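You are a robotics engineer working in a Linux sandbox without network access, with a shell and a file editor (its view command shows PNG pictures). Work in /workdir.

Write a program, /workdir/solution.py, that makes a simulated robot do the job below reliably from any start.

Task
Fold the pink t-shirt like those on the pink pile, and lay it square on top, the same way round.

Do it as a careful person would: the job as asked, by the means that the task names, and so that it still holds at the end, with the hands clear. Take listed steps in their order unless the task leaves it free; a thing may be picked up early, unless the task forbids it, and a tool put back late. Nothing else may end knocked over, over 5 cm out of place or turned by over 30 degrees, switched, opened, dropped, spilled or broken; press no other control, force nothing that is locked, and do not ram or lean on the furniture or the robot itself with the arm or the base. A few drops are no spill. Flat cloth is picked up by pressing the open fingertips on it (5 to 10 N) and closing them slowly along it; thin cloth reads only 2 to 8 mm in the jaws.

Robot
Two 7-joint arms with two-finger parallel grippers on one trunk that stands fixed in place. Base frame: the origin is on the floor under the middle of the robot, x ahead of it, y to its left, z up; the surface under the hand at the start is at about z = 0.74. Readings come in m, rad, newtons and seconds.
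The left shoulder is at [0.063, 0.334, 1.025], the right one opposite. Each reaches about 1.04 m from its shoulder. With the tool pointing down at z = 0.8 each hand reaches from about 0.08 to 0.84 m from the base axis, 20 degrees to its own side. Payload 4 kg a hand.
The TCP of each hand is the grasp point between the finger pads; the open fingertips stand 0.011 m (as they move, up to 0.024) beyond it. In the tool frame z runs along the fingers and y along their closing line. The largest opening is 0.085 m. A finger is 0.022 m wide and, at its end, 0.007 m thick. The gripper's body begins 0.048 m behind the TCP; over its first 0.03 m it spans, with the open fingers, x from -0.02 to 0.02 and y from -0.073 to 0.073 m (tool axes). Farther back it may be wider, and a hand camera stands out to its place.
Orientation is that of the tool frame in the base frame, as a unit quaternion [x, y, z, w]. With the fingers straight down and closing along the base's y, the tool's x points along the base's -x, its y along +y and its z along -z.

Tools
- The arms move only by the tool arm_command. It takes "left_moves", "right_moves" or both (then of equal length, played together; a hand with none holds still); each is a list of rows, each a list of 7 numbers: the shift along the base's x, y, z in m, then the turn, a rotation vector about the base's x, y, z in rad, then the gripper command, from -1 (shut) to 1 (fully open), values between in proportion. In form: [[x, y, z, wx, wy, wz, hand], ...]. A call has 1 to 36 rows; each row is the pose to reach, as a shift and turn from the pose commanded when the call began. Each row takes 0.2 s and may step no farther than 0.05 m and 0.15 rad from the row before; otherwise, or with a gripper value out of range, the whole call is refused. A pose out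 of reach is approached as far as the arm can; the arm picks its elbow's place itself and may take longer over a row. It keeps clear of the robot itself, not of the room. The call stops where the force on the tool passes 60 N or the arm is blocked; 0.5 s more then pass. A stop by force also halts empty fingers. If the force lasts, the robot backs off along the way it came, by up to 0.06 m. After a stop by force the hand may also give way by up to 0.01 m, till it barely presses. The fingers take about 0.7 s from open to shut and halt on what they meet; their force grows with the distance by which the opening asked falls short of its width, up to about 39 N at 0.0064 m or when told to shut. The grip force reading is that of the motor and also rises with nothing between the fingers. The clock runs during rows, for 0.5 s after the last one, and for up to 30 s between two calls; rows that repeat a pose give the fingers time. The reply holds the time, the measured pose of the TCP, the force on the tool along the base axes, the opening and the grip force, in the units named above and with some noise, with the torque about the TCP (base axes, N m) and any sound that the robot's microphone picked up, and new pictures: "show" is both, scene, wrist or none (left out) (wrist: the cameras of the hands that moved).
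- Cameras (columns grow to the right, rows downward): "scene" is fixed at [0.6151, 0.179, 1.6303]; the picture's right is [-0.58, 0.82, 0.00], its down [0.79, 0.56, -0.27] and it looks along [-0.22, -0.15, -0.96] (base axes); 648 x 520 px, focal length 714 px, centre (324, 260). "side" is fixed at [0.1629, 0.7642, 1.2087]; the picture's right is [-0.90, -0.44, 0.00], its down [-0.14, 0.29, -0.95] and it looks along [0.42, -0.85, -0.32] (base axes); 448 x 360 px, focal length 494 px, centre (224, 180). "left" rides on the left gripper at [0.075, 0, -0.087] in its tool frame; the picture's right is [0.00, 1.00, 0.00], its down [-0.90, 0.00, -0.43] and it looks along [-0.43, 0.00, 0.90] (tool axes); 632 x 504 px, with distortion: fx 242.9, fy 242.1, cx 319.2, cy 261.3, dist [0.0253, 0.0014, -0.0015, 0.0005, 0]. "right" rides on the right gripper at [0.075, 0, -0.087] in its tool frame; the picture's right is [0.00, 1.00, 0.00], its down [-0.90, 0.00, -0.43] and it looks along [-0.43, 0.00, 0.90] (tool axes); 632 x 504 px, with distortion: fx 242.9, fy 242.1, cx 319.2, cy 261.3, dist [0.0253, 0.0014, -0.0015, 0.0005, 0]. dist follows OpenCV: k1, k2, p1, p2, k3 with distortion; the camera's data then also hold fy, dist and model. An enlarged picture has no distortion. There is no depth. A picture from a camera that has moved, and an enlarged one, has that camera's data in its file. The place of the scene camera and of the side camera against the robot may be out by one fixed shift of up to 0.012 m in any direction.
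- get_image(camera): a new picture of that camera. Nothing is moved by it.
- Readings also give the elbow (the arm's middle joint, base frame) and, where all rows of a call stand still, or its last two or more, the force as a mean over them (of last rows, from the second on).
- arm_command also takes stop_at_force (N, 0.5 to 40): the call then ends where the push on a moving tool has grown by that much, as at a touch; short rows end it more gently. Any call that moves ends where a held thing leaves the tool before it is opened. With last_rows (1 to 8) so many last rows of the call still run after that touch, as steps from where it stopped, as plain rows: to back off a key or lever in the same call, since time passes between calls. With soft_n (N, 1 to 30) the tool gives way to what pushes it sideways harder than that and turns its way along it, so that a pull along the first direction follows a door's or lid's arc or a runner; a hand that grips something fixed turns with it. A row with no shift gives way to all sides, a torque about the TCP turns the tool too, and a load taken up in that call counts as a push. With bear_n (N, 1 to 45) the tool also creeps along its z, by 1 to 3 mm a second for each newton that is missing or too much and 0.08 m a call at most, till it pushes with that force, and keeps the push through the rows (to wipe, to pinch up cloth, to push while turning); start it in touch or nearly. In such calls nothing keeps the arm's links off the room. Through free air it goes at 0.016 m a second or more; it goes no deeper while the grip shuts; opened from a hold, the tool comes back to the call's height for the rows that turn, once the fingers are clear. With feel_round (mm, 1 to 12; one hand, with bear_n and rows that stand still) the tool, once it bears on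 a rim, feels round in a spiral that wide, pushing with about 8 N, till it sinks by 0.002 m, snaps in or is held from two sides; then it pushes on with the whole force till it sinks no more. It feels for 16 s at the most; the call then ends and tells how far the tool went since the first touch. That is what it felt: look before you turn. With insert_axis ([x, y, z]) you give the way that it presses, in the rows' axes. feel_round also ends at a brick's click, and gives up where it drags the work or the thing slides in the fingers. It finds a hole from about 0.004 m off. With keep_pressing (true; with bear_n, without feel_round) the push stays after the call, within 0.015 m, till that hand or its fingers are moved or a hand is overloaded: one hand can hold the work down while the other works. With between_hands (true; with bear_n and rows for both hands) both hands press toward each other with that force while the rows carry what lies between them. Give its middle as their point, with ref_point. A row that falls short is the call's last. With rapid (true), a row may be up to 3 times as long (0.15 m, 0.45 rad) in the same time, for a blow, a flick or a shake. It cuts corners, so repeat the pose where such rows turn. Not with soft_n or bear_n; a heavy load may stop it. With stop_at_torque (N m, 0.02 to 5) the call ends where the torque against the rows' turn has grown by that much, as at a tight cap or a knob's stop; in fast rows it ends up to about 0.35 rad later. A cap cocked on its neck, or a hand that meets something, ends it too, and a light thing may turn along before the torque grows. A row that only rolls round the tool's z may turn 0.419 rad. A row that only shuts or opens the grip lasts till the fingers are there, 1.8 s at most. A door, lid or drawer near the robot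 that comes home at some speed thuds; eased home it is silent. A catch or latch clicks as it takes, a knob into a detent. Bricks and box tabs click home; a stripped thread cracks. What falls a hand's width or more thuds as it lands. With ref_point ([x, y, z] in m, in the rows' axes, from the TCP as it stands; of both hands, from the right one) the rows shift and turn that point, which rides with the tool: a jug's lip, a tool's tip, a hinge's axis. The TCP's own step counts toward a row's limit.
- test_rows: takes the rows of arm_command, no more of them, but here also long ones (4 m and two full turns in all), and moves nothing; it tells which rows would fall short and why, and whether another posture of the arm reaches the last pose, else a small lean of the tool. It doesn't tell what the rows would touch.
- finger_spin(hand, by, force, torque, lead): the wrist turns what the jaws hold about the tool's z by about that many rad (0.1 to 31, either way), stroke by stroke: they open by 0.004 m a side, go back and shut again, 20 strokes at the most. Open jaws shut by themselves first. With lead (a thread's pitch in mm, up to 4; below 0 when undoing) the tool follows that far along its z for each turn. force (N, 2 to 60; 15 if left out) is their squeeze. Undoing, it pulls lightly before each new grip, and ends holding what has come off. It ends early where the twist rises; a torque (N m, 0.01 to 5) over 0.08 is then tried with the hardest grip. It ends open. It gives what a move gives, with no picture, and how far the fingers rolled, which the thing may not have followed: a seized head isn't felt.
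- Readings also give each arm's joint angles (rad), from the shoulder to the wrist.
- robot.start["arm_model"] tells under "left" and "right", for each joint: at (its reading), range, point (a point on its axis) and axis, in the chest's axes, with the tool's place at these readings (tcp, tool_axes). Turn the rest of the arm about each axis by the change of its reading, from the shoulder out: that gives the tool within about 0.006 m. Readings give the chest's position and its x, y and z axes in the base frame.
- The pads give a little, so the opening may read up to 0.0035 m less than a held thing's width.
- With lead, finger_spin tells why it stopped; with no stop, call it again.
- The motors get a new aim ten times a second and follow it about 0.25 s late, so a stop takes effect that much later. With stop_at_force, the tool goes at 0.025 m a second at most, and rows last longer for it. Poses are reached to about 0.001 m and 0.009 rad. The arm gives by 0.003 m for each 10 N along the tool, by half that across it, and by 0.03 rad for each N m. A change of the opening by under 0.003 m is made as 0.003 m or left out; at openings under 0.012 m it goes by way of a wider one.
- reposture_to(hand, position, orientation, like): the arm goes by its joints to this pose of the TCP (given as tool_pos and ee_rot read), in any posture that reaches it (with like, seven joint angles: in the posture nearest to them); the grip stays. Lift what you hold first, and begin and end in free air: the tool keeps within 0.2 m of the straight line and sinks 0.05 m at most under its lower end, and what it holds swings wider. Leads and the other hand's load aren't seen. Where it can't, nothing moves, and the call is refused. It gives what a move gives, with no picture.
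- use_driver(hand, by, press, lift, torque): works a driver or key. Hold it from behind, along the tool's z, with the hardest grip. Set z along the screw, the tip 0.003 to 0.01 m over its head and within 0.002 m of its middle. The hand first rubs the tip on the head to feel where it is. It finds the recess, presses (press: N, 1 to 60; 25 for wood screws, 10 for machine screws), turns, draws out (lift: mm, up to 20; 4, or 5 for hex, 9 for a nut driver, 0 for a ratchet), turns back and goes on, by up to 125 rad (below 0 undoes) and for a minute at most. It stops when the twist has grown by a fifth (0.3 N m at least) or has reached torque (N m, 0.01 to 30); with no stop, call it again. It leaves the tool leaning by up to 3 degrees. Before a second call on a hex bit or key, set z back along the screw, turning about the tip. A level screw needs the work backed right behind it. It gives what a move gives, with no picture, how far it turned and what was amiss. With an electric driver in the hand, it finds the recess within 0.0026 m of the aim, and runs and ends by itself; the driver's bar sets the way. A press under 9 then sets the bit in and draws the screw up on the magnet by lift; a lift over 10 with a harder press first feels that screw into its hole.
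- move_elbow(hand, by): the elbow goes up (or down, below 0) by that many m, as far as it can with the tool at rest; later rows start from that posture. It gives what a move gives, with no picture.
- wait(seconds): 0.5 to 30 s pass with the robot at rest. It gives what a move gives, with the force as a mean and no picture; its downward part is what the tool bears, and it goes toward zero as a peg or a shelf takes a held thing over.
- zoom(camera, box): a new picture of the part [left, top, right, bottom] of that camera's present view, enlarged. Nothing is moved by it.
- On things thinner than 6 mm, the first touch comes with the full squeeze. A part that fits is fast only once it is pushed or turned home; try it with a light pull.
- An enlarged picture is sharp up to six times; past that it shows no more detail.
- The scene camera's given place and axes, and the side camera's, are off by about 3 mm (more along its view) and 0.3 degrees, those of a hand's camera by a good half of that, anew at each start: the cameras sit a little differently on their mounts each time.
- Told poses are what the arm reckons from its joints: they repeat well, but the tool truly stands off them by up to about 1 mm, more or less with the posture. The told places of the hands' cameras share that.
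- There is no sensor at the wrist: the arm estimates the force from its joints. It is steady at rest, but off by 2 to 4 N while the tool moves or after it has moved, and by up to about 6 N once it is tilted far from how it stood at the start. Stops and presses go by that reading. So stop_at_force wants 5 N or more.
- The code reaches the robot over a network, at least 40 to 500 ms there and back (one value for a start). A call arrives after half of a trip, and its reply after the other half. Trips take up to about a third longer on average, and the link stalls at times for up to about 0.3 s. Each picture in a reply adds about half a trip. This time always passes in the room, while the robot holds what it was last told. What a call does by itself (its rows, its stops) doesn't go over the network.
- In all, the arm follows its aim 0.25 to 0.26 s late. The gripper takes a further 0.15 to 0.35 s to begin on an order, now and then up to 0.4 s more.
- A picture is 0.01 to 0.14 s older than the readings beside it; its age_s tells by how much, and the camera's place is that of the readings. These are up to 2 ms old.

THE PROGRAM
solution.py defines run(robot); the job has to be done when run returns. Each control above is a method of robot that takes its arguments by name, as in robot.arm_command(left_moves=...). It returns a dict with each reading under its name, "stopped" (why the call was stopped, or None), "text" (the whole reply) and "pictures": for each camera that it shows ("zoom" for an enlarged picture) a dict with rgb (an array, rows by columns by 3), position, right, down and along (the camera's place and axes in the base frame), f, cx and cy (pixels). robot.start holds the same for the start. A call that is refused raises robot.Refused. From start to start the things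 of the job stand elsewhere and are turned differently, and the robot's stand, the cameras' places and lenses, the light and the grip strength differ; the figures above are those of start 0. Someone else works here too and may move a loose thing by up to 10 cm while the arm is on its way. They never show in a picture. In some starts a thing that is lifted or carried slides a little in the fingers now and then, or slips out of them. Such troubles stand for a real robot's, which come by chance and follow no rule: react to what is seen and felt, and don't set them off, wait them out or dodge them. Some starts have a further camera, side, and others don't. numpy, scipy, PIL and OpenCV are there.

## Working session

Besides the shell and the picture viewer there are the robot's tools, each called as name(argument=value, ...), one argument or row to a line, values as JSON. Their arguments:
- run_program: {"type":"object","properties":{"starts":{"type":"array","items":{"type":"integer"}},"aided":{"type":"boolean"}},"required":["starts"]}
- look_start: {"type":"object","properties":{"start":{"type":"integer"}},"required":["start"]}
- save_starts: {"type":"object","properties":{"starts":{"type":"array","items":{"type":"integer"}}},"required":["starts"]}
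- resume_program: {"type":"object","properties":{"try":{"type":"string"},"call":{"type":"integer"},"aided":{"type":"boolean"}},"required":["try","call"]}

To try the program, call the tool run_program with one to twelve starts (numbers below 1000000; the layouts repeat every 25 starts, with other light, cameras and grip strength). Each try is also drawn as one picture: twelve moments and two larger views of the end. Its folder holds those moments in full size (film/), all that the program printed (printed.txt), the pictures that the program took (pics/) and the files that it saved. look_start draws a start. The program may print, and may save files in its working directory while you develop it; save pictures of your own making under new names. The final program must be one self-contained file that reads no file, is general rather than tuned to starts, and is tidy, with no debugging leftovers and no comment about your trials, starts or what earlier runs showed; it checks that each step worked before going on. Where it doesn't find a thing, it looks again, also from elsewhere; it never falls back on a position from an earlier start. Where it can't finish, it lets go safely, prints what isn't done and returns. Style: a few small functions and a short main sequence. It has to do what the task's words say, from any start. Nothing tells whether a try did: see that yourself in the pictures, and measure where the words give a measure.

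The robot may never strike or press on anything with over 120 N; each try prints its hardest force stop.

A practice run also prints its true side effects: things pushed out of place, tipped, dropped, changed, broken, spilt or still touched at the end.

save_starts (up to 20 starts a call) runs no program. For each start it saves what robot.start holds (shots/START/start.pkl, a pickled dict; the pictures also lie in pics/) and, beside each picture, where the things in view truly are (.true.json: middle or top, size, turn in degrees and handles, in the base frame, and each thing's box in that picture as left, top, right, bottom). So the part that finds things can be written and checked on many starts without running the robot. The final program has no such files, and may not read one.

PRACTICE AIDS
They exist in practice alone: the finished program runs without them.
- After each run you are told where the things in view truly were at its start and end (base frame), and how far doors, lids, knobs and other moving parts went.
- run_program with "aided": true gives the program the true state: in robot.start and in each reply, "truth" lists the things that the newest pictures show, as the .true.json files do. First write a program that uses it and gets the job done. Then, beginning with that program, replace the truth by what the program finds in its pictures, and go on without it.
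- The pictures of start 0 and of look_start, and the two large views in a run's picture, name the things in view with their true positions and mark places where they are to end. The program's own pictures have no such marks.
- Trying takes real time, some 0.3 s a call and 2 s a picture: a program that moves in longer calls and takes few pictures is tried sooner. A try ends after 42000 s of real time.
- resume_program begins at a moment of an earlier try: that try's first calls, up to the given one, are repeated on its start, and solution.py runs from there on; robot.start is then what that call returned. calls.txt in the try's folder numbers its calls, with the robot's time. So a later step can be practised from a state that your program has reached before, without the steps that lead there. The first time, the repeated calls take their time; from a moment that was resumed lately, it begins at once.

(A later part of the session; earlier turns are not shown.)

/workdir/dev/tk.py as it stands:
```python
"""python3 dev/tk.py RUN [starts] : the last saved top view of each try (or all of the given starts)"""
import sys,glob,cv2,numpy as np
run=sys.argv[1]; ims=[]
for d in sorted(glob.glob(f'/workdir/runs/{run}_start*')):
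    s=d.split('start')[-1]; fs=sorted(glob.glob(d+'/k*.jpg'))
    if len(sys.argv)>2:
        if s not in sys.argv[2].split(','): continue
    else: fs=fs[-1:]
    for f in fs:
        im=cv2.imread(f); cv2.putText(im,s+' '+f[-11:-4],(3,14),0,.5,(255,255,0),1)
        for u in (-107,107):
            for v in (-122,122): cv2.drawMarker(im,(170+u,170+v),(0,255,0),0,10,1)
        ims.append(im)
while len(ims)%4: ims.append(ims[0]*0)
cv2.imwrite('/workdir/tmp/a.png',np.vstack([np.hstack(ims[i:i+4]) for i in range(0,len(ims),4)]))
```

```bash
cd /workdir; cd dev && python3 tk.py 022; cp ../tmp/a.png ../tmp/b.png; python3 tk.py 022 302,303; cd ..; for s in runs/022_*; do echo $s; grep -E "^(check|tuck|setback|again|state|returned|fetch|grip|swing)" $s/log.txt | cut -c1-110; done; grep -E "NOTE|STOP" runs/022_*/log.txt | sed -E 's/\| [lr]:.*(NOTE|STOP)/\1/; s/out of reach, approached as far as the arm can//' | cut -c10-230
```

```text
runs/022_start301
state [0.584, -0.004, -0.552] 0.011 0.035 0.0 False
state [0.634, 0.187, 0.692] 0.004 0.111 0.098 False
state [0.75, 0.001, -0.051] 0.005 0.172 1.0 False
swing -1.3 0.12 [5.1, 5.3, 5.1, 3.7, 3.3, 3.3, 2.3, 2.3, 2.3, 6.2, 5.4, 4.6, 7.0, 6.2, 6.1, 9.7, 9.8, 7.9]
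grip 0.005 0.006 [0.32, 0.389, 0.128] [0.312, -0.089, -0.026]
check [-0.097, -0.126] [0.109, 0.122] [0.007, 0.122] 0.046 [0.107, 0.069] 0.007
runs/022_start302
state [0.558, -0.177, -2.568] 0.011 0.035 0.0 False
state [0.652, 0.208, 0.732] 0.004 0.109 0.073 False
state [0.846, 0.079, 0.017] 0.005 0.176 1.0 False
swing -1.3 0.06 [5.5, 5.6, 5.5, 4.5, 4.6, 5.8, 4.4, 3.9, 4.8, 6.5, 5.9, 5.6, 6.7, 6.0, 5.1, 7.8, 6.7, 5.5]
again ('right', 0.0036)
grip 0.004 0.005 [0.246, 0.89, 0.219] [0.683, 0.39, 0.321]
check [-0.118, -0.136] [0.126, 0.115] [0.025, 0.113] 0.049 [0.124, 0.052] 0.018
setback the collar is not in the middle
state [0.597, -0.181, -2.389] 0.009 0.064 0.0 False
again ('right', 0.0)
state [0.462, 0.287, 1.181] 0.008 0.095 0.28 True
state [0.534, -0.16, -1.061] 0.007 0.104 0.11 False
setback an edge of the t-shirt is not where it belongs
state [0.53, -0.159, -1.07] 0.007 0.103 0.134 False
state [0.54, 0.05, 0.077] 0.008 0.068 0.0 False
again ('right', 0.0)
state [0.524, 0.07, 0.012] 0.009 0.064 0.0 False
state [0.633, 0.227, 0.688] 0.006 0.115 0.11 False
state [0.844, 0.084, -0.017] 0.006 0.175 1.0 False
swing -1.3 0 [4.8, 5.1, 5.3, 4.1, 4.7, 6.1, 3.9, 4.3, 4.6, 6.3, 6.2, 5.1, 6.6, 6.3, 4.6, 7.5, 6.6, 5.3]
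again ('right', 0.0036)
grip 0.005 0.005 [0.322, 0.87, 0.278] [0.913, 0.369, 0.475]
check [-0.099, -0.152] [0.123, 0.118] [0.033, 0.118] 0.048 [0.122, 0.036] 0.018
setback the collar is not in the middle
state [0.528, 0.036, 2.908] 0.01 0.077 0.0 False
state [0.521, 0.278, 1.053] 0.008 0.096 0.183 True
state [0.637, -0.075, -0.785] 0.004 0.124 0.085 False
state [0.839, 0.093, 0.022] 0.005 0.174 1.0 False
swing -1.3 0.06 [5.0, 5.2, 5.7, 4.4, 4.8, 6.2, 4.1, 3.9, 4.4, 6.5, 6.3, 5.3, 6.6, 5.9, 5.0, 7.7, 6.7, 5.5]
grip 0.006 0.005 [0.227, 0.791, 0.179] [0.224, 0.491, 0.122]
check [-0.102, -0.123] [0.105, 0.119] [0.008, 0.125] 0.044 [-0.1, 0.075] 0.008
runs/022_start303
state [0.474, -0.068, -0.141] 0.011 0.036 0.0 False
state [0.608, 0.133, 0.503] 0.004 0.107 0.0 False
state [0.764, 0.005, -0.022] 0.006 0.176 0.988 False
swing -1.3 0.06 [4.3, 5.1, 4.6, 3.0, 2.8, 3.1, 2.6, 2.4, 2.4, 4.9, 4.6, 4.1, 6.3, 6.0, 5.8, 7.0, 7.3, 6.7]
again ('left', 0.0028)
grip 0.004 0.008 [0.359, 0.377, 0.146] [0.366, 0.001, -0.004]
check [-0.115, -0.126] [0.107, 0.128] [0.026, 0.135] 0.048 [-0.113, 0.088] 0.015
setback the collar is not in the middle
state [0.653, -0.035, 0.055] 0.01 0.069 0.0 False
state [0.496, 0.262, 1.048] 0.008 0.09 0.159 True
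state [0.598, -0.103, -0.789] 0.005 0.113 0.0 False
state [0.75, 0.008, 0.046] 0.006 0.169 1.0 False
swing -1.3 0.12 [4.8, 5.3, 4.3, 3.4, 2.7, 2.7, 2.7, 2.8, 2.4, 4.8, 4.9, 4.9, 6.0, 6.1, 5.9, 8.0, 6.8, 8.7]
grip 0.006 0.007 [0.433, 0.28, 0.127] [0.432, -0.091, -0.032]
check [-0.101, -0.122] [0.117, 0.122] [0.005, 0.123] 0.048 [0.115, 0.067] 0.01
tuck [0.115, 0.067]
check [-0.101, -0.122] [0.117, 0.124] [0.002, 0.123] 0.048 [0.116, 0.101] 0.012
tuck [0.116, 0.101]
check [-0.105, -0.124] [0.105, 0.124] [-0.003, 0.122] 0.048 [-0.103, 0.062] 0.008
runs/022_start308
state [0.72, -0.011, -0.729] 0.011 0.036 0.0 False
state [0.691, 0.217, 0.734] 0.004 0.106 0.098 False
state [0.898, 0.03, -0.138] 0.006 0.175 1.0 False
swing 1.6 0.12 [6.4, 5.6, 5.8, 5.4, 4.9, 5.0, 5.2, 4.7, 3.7, 4.7, 3.9, 3.7, 5.7, 4.0, 3.3, 7.3, 6.0, 5.1]
grip 0.004 0.004 [-0.105, 0.203, -0.033] [-0.109, 0.708, -0.071]
check [-0.106, -0.117] [0.106, 0.127] [0.003, 0.135] 0.046 [-0.104, 0.089] 0.008
runs/022_start311
state [0.265, -0.05, -3.126] 0.011 0.035 0.0 False
state [0.626, 0.369, 0.67] 0.004 0.105 0.0 False
state [0.75, 0.218, -0.042] 0.006 0.175 1.0 False
swing 1.6 0.06 [10.5, 7.7, 7.5, 6.3, 6.9, 7.4, 6.5, 7.4, 11.6, 4.0, 4.1, 4.2, 2.4, 2.1, 2.1, 2.7, 3.0, 3.0]
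grip 0.006 0.006 [0.058, 0.01, -0.002] [0.058, 0.503, 0.031]
check [-0.1, -0.127] [0.119, 0.121] [0.005, 0.118] 0.047 [0.118, 0.054] 0.011
tuck [0.118, 0.054]
check [-0.1, -0.127] [0.114, 0.121] [0.005, 0.117] 0.047 [0.113, 0.05] 0.008
runs/022_start312
state [0.627, 0.088, -0.593] 0.011 0.035 0.0 False
state [0.586, 0.18, -0.403] 0.01 0.09 0.0 False
state [0.633, 0.396, 0.656] 0.007 0.106 0.073 False
state [0.737, 0.193, -0.086] 0.005 0.162 0.488 False
state [0.752, 0.188, -0.05] 0.006 0.169 0.976 False
again ('right', 0.0)
swing 1.6 0.12 [5.7, 6.1, 5.9, 5.7, 6.6, 8.1, 5.6, 6.5, 7.4, 3.6, 2.8, 3.2, 2.8, 1.8, 1.7, 4.1, 3.2, 1.8]
grip 0.006 0.006 [0.01, -0.297, -0.012] [0.008, 0.014, 0.004]
check [-0.101, -0.129] [0.104, 0.115] [-0.003, 0.12] 0.045 [0.101, 0.049] 0.012
tuck [0.101, 0.049]
check [-0.1, -0.129] [0.097, 0.116] [-0.003, 0.121] 0.045 [0.093, 0.018] 0.005
runs/022_start313
state [0.621, 0.046, -0.491] 0.011 0.035 0.0 False
state [0.636, 0.318, 0.759] 0.003 0.114 0.159 False
state [0.799, 0.124, -0.044] 0.005 0.175 1.0 False
swing 1.6 0.12 [6.3, 6.2, 7.6, 5.9, 7.0, 7.9, 5.1, 5.3, 6.5, 3.1, 3.0, 2.7, 2.8, 2.9, 2.1, 4.4, 4.4, 3.4]
grip 0.006 0.006 [0.02, 0.006, -0.002] [0.014, 0.507, 0.01]
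check [-0.107, -0.125] [0.096, 0.13] [-0.012, 0.139] 0.046 [-0.106, 0.07] 0.01
tuck [-0.106, 0.07]
check [-0.103, -0.124] [0.097, 0.13] [-0.011, 0.139] 0.045 [-0.101, 0.061] 0.007
runs/022_start314
state [0.676, 0.175, -0.215] 0.011 0.035 0.0 False
setback the t-shirt slipped or caught on the way
state [0.58, 0.328, 2.787] 0.01 0.039 0.0 False
state [0.615, 0.37, 0.785] 0.006 0.098 0.085 False
state [0.797, 0.181, -0.055] 0.006 0.171 1.0 False
swing 1.6 0.06 [6.6, 7.5, 7.7, 5.6, 6.2, 6.5, 5.6, 6.4, 8.4, 4.0, 4.4, 5.2, 3.0, 2.1, 2.4, 4.3, 2.5, 2.2]
grip 0.006 0.006 [-0.004, -0.192, -0.004] [-0.008, 0.202, -0.005]
check [-0.108, -0.123] [0.098, 0.125] [0.017, 0.131] 0.046 [-0.105, 0.067] 0.009
runs/022_start315
state [0.423, -0.127, -2.975] 0.011 0.036 0.0 False
state [0.653, 0.246, 0.697] 0.003 0.105 0.061 False
state [0.854, 0.032, -0.024] 0.005 0.173 1.0 False
swing 1.3 0.12 [6.3, 6.1, 9.1, 5.8, 5.5, 5.5, 5.4, 4.3, 3.3, 4.1, 2.9, 2.8, 5.3, 5.2, 3.5, 6.6, 7.0, 6.4]
grip 0.006 0.007 [-0.246, 0.193, -0.058] [-0.248, 0.588, -0.141]
check [-0.109, -0.118] [0.096, 0.128] [-0.011, 0.126] 0.045 [-0.106, 0.078] 0.01
runs/022_start317
state [0.527, 0.073, -0.472] 0.011 0.036 0.0 False
state [0.635, 0.304, 0.682] 0.004 0.107 0.049 False
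state [0.753, 0.172, -0.063] 0.006 0.174 1.0 False
again ('right', 0.0)
swing 1.9 0.06 [8.5, 8.5, 6.4, 7.2, 7.7, 7.7, 7.6, 9.6, 11.7, 5.4, 5.6, 6.4, 3.4, 3.4, 4.0, 2.7, 2.6, 3.0]
grip 0.005 0.006 [-2.843, -0.002, -0.002] [0.291, 0.88, 0.267]
check [-0.106, -0.119] [0.107, 0.125] [-0.005, 0.127] 0.045 [-0.104, 0.074] 0.011
tuck [-0.104, 0.074]
check [-0.104, -0.119] [0.107, 0.125] [-0.004, 0.127] 0.045 [0.105, 0.076] 0.01
runs/022_start320
state [0.679, 0.192, -0.261] 0.011 0.036 0.0 False
state [0.639, 0.367, 0.797] 0.005 0.116 0.183 False
state [0.803, 0.21, -0.071] 0.006 0.175 1.0 False
swing 1.9 0.12 [12.6, 8.5, 7.3, 7.3, 6.9, 8.7, 6.1, 7.5, 9.0, 4.5, 4.6, 4.2, 3.7, 3.3, 3.5, 4.1, 3.0, 2.8]
grip 0.006 0.007 [-2.743, -0.269, -0.116] [0.394, 0.747, 0.313]
check [-0.098, -0.125] [0.1, 0.12] [-0.006, 0.128] 0.044 [-0.096, 0.052] 0.004
runs/022_start322
state [0.499, -0.265, -2.564] 0.011 0.036 0.0 False
state [0.629, 0.19, 0.708] 0.005 0.106 0.085 False
state [0.8, 0.046, -0.061] 0.005 0.172 1.0 False
swing -1.3 0.06 [4.5, 5.1, 6.0, 4.0, 5.0, 5.9, 3.4, 2.3, 2.9, 8.4, 8.0, 6.8, 9.0, 7.5, 7.0, 10.2, 9.1, 8.2]
grip 0.006 0.005 [0.308, 0.673, 0.216] [0.301, 0.292, 0.095]
check [-0.105, -0.117] [0.114, 0.125] [-0.008, 0.134] 0.046 [0.112, 0.07] 0.011
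tuck [0.112, 0.07]
check [-0.107, -0.116] [0.104, 0.125] [-0.012, 0.133] 0.045 [-0.106, 0.067] 0.01
tuck [-0.106, 0.067]
check [-0.101, -0.118] [0.108, 0.123] [-0.009, 0.132] 0.045 [-0.1, 0.06] 0.006
start301/log.txt:#9 t=17.0 real=28 rows=8 rapid NOTE left hand : row 7 (row 7: joint 1 at its end (1 is at the shoulder); short by 0.019 m and 0.035 rad)
start301/log.txt:#11 t=18.9 real=29 rows=2 rapid NOTE left hand : row 1 (row 1: joint 1 at its end (1 is at the shoulder); short by 0.048 m and 0.105 rad)
start301/log.txt:#92 t=231.3 real=2506 rows=8 rapid NOTE right hand : row 8 (row 8: joint 6, 7 at its end (1 is at the shoulder); short by 0.03 m and 0.122 rad)
start301/log.txt:#95 t=235.7 real=2509 rows=2 rapid NOTE right hand : row 1 (row 1: joint 6, 7 at its end (1 is at the shoulder); short by 0.016 m and 0.052 rad)
start302/log.txt:#427 t=981.9 real=7600 rows=4 NOTE right hand : row 4 (row 4: the arm would meet the other arm; short by 0.038 m and 0.0 rad)
start303/log.txt:#85 t=194.1 real=2256 rows=8 rapid NOTE right hand : row 7 (row 7: joint 6, 7 at its end (1 is at the shoulder); short by 0.015 m and 0.052 rad)
start303/log.txt:#88 t=199.2 real=2260 rows=2 rapid NOTE right hand : row 1 (row 1: joint 6, 7 at its end (1 is at the shoulder); short by 0.03 m and 0.122 rad)
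start308/log.txt:#65 t=143.8 real=1751 rows=4 NOTE right hand : row 3 (row 3: the arm would meet the other arm; short by 0.019 m and 0.0 rad)
start311/log.txt:#84 t=203.6 real=2392 rows=10 rapid NOTE left hand : row 9 (row 9: joint 6, 7 at its end (1 is at the shoulder); short by 0.037 m and 0.175 rad)
start311/log.txt:#86 t=206.0 real=2394 rows=2 rapid NOTE left hand : row 1 (row 1: joint 6, 7 at its end (1 is at the shoulder); short by 0.038 m and 0.175 rad)
start312/log.txt:#22 t=41.8 real=615 rows=8 stop_at_force STOP stopped in row 8 (left hand): the force on the tool changed by as much as was asked; the commanded pose now lies on the row's line
start313/log.txt:#64 t=140.1 real=1644 rows=4 NOTE right hand : row 3 (row 3: the arm would meet the other arm; short by 0.009 m and 0.0 rad)
start313/log.txt:#88 t=231.2 real=2444 rows=2 NOTE left hand : row 2 (row 2: the arm would meet the other arm; short by 0.032 m and 0.0 rad)
start317/log.txt:#17 t=32.9 real=255 rows=9 rapid NOTE left hand : row 9 (row 9: joint 1 at its end (1 is at the shoulder); short by 0.02 m and 0.017 rad)
start317/log.txt:#53 t=116.6 real=1315 rows=8 rapid NOTE left hand : row 6 (row 6: joint 1 at its end (1 is at the shoulder); short by 0.022 m and 0.07 rad)
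start317/log.txt:#55 t=118.9 real=1317 rows=2 rapid NOTE left hand : row 1 (row 1: joint 1 at its end (1 is at the shoulder); short by 0.073 m and 0.209 rad)
start317/log.txt:#57 t=120.7 real=1318 rows=3 NOTE left hand : row 1 (row 1: joint 1 at its end (1 is at the shoulder); short by 0.02 m and 0.0 rad)
start320/log.txt:#85 t=212.9 real=2429 rows=4 NOTE left hand : row 4 (row 4: the arm would meet the other arm; short by 0.006 m and 0.0 rad)
start322/log.txt:#64 t=138.5 real=1774 rows=4 NOTE right hand : row 4 (row 4: the arm would meet the other arm; short by 0.031 m and 0.0 rad)
```

View /workdir/tmp/b.png

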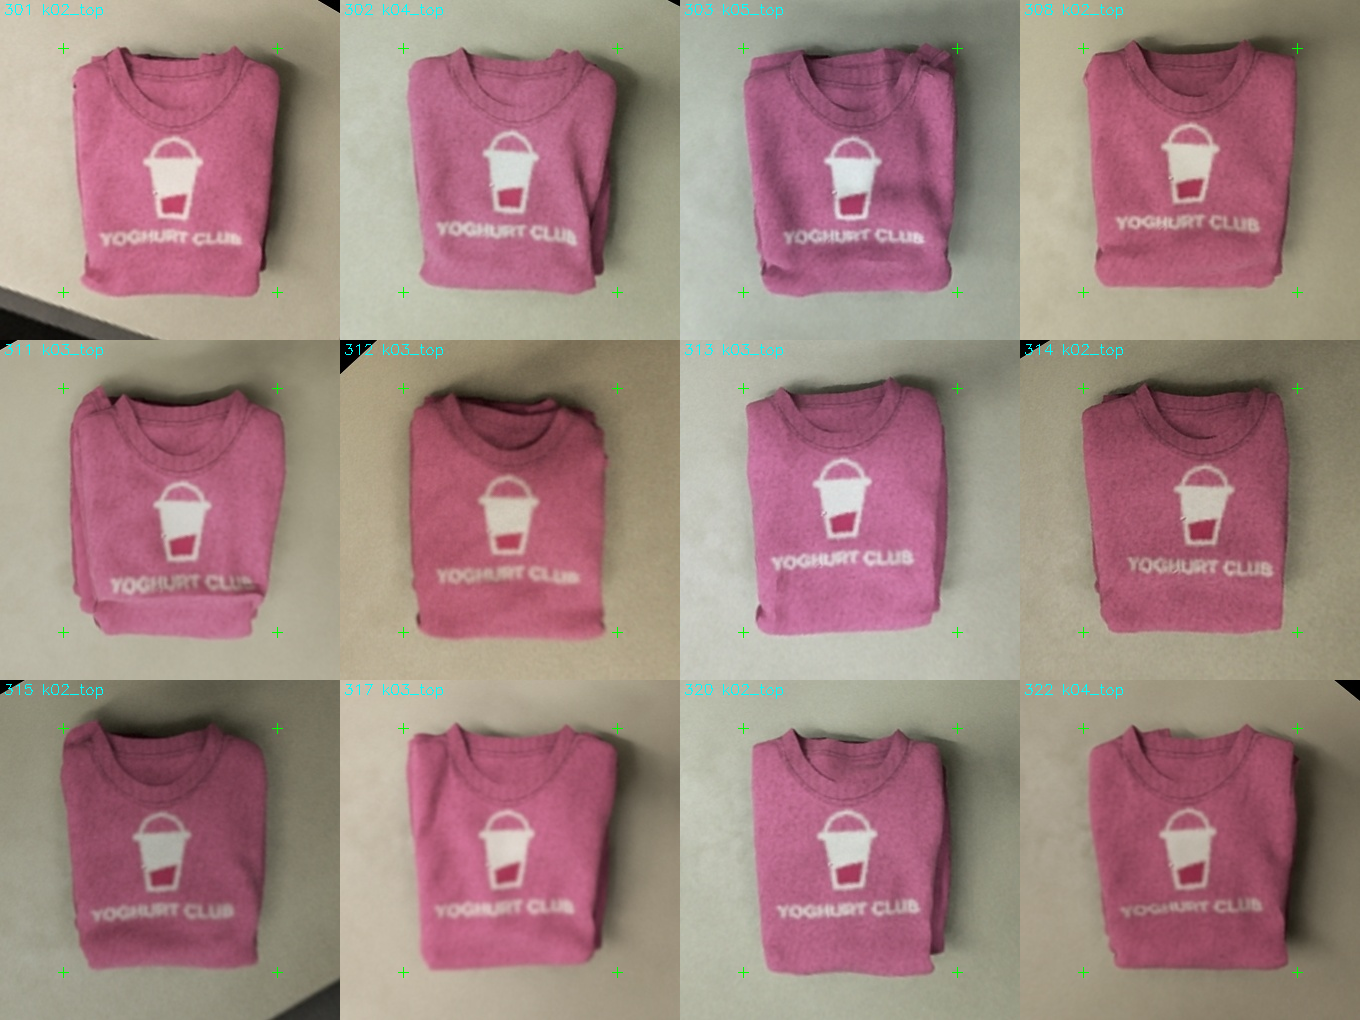

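View /workdir/tmp/a.png

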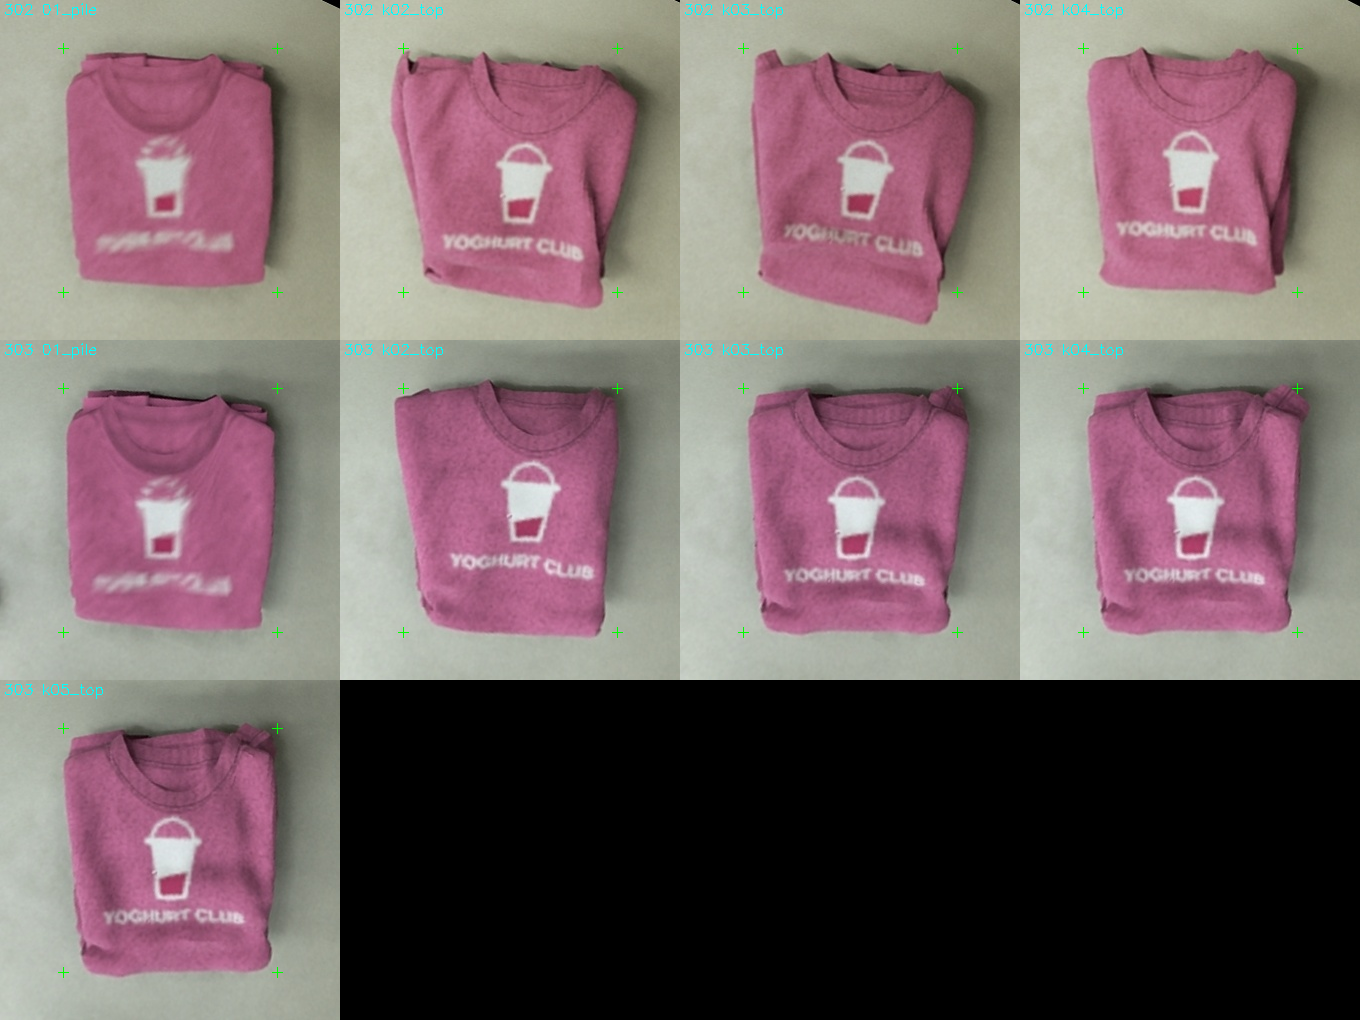

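```bash
cd /workdir && cat dev/final.sh dev/mk.sh && wc -l dev/p_*.py && cat dev/p_head.py
```

```text
cd /workdir; cat dev/p_head.py dev/p_vision.py dev/p_motion.py dev/p_task.py | grep -vE '^\s*(log|keep|snap|next_variant)\(' > solution.py
cd /workdir; sh dev/build.sh; mkdir -p tmp/a tmp/b; rm -f tmp/a/log.txt tmp/b/log.txt
(cd tmp/a; python3 ../../dev/mock.py $1 > ../m1.txt 2>&1) & (cd tmp/b; python3 ../../dev/mock.py $2 > ../m2.txt 2>&1); wait; cat tmp/m1.txt tmp/m2.txt
   50 dev/p_debug.py
   88 dev/p_head.py
  332 dev/p_motion.py
  617 dev/p_task.py
    4 dev/p_var.py
   47 dev/p_var_faults.py
    4 dev/p_var_plain.py
  238 dev/p_vision.py
 1380 total
"""Shake out the pink t-shirt, fold it like those on the pile and lay it on top."""
import contextlib

import cv2
import numpy as np
from scipy import ndimage, optimize
from scipy.spatial.transform import Rotation

HANDS = ('left', 'right')
EITHER_WAY = (HANDS, HANDS[::-1])
OTHER = {'left': 'right', 'right': 'left'}
SIDE = {'left': 1.0, 'right': -1.0}
SHOULDER = {h: np.array([0.063, 0.334 * SIDE[h], 1.025]) for h in HANDS}
UPPER_ARM, FOREARM, WRIST_TO_TCP = 0.421, 0.315, 0.31
OPEN, PINCH = 0.085, 0.04
TABLE = 0.74
UP = np.array([0.0, 0.0, 1.0])

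# The top view's grid in the base frame.
CELL, ORIGIN, GRID = 0.002, np.array([0.1, -1.1]), (520, 1050)

# Half of the t-shirt's outline: across from its middle, and up from its collar.
PATTERN = np.array([(0, -0.019), (0.03, -0.014), (0.0575, 0), (0.067, -0.01), (0.15, -0.047), (0.21, -0.088),
                    (0.269, -0.136), (0.209, -0.2245), (0.168, -0.205), (0.165, -0.475), (0, -0.475)])
FOLDED = np.array([0.205, 0.232])


class Setback(Exception):
    """A step did not work out; the job goes on from a fresh look."""


def unit(v):
    return np.asarray(v, float) / (np.linalg.norm(v) + 1e-12)


def heading(a):
    return np.array([np.cos(a), np.sin(a)])


def angle(v):
    return np.arctan2(v[1], v[0])


def wrap(a, period=2 * np.pi):
    return (a + period / 2) % period - period / 2


def placed(frame, points):
    """Points given across and along a frame (x, y, heading), in the base frame."""
    along = heading(frame[2])
    return frame[:2] + np.asarray(points, float) @ np.array([[along[1], -along[0]], along])


def within(frame, points):
    along = heading(frame[2])
    return (np.asarray(points, float) - frame[:2]) @ np.array([[along[1], -along[0]], along]).T


def direction(frame, way):
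    return unit(placed(frame, way) - frame[:2])


def turned(vector, by):
    return np.linalg.norm(vector) * heading(angle(vector) + by)


def least(plans):
    """Of plans that begin with their cost, the cheapest."""
    return min(plans, key=lambda plan: plan[0])


def both_halves(half):
    return np.vstack([half[::-1] * [-1, 1], half])


def spaced(corners, step):
    """Points along a chain of straight lines, and the normals to their left."""
    points, normals = [], []
    for a, b in zip(corners[:-1], corners[1:]):
        count = int(round(np.linalg.norm(b - a) / step))
        points += [a + (b - a) * (k + 0.5) / count for k in range(count)]
        normals += [heading(angle(b - a) + np.pi / 2)] * count
    return np.array(points), np.array(normals)


def rectangle(size):
    return np.array([(-1, 1), (1, 1), (1, -1), (-1, -1), (-1, 1)]) * size / 2
```

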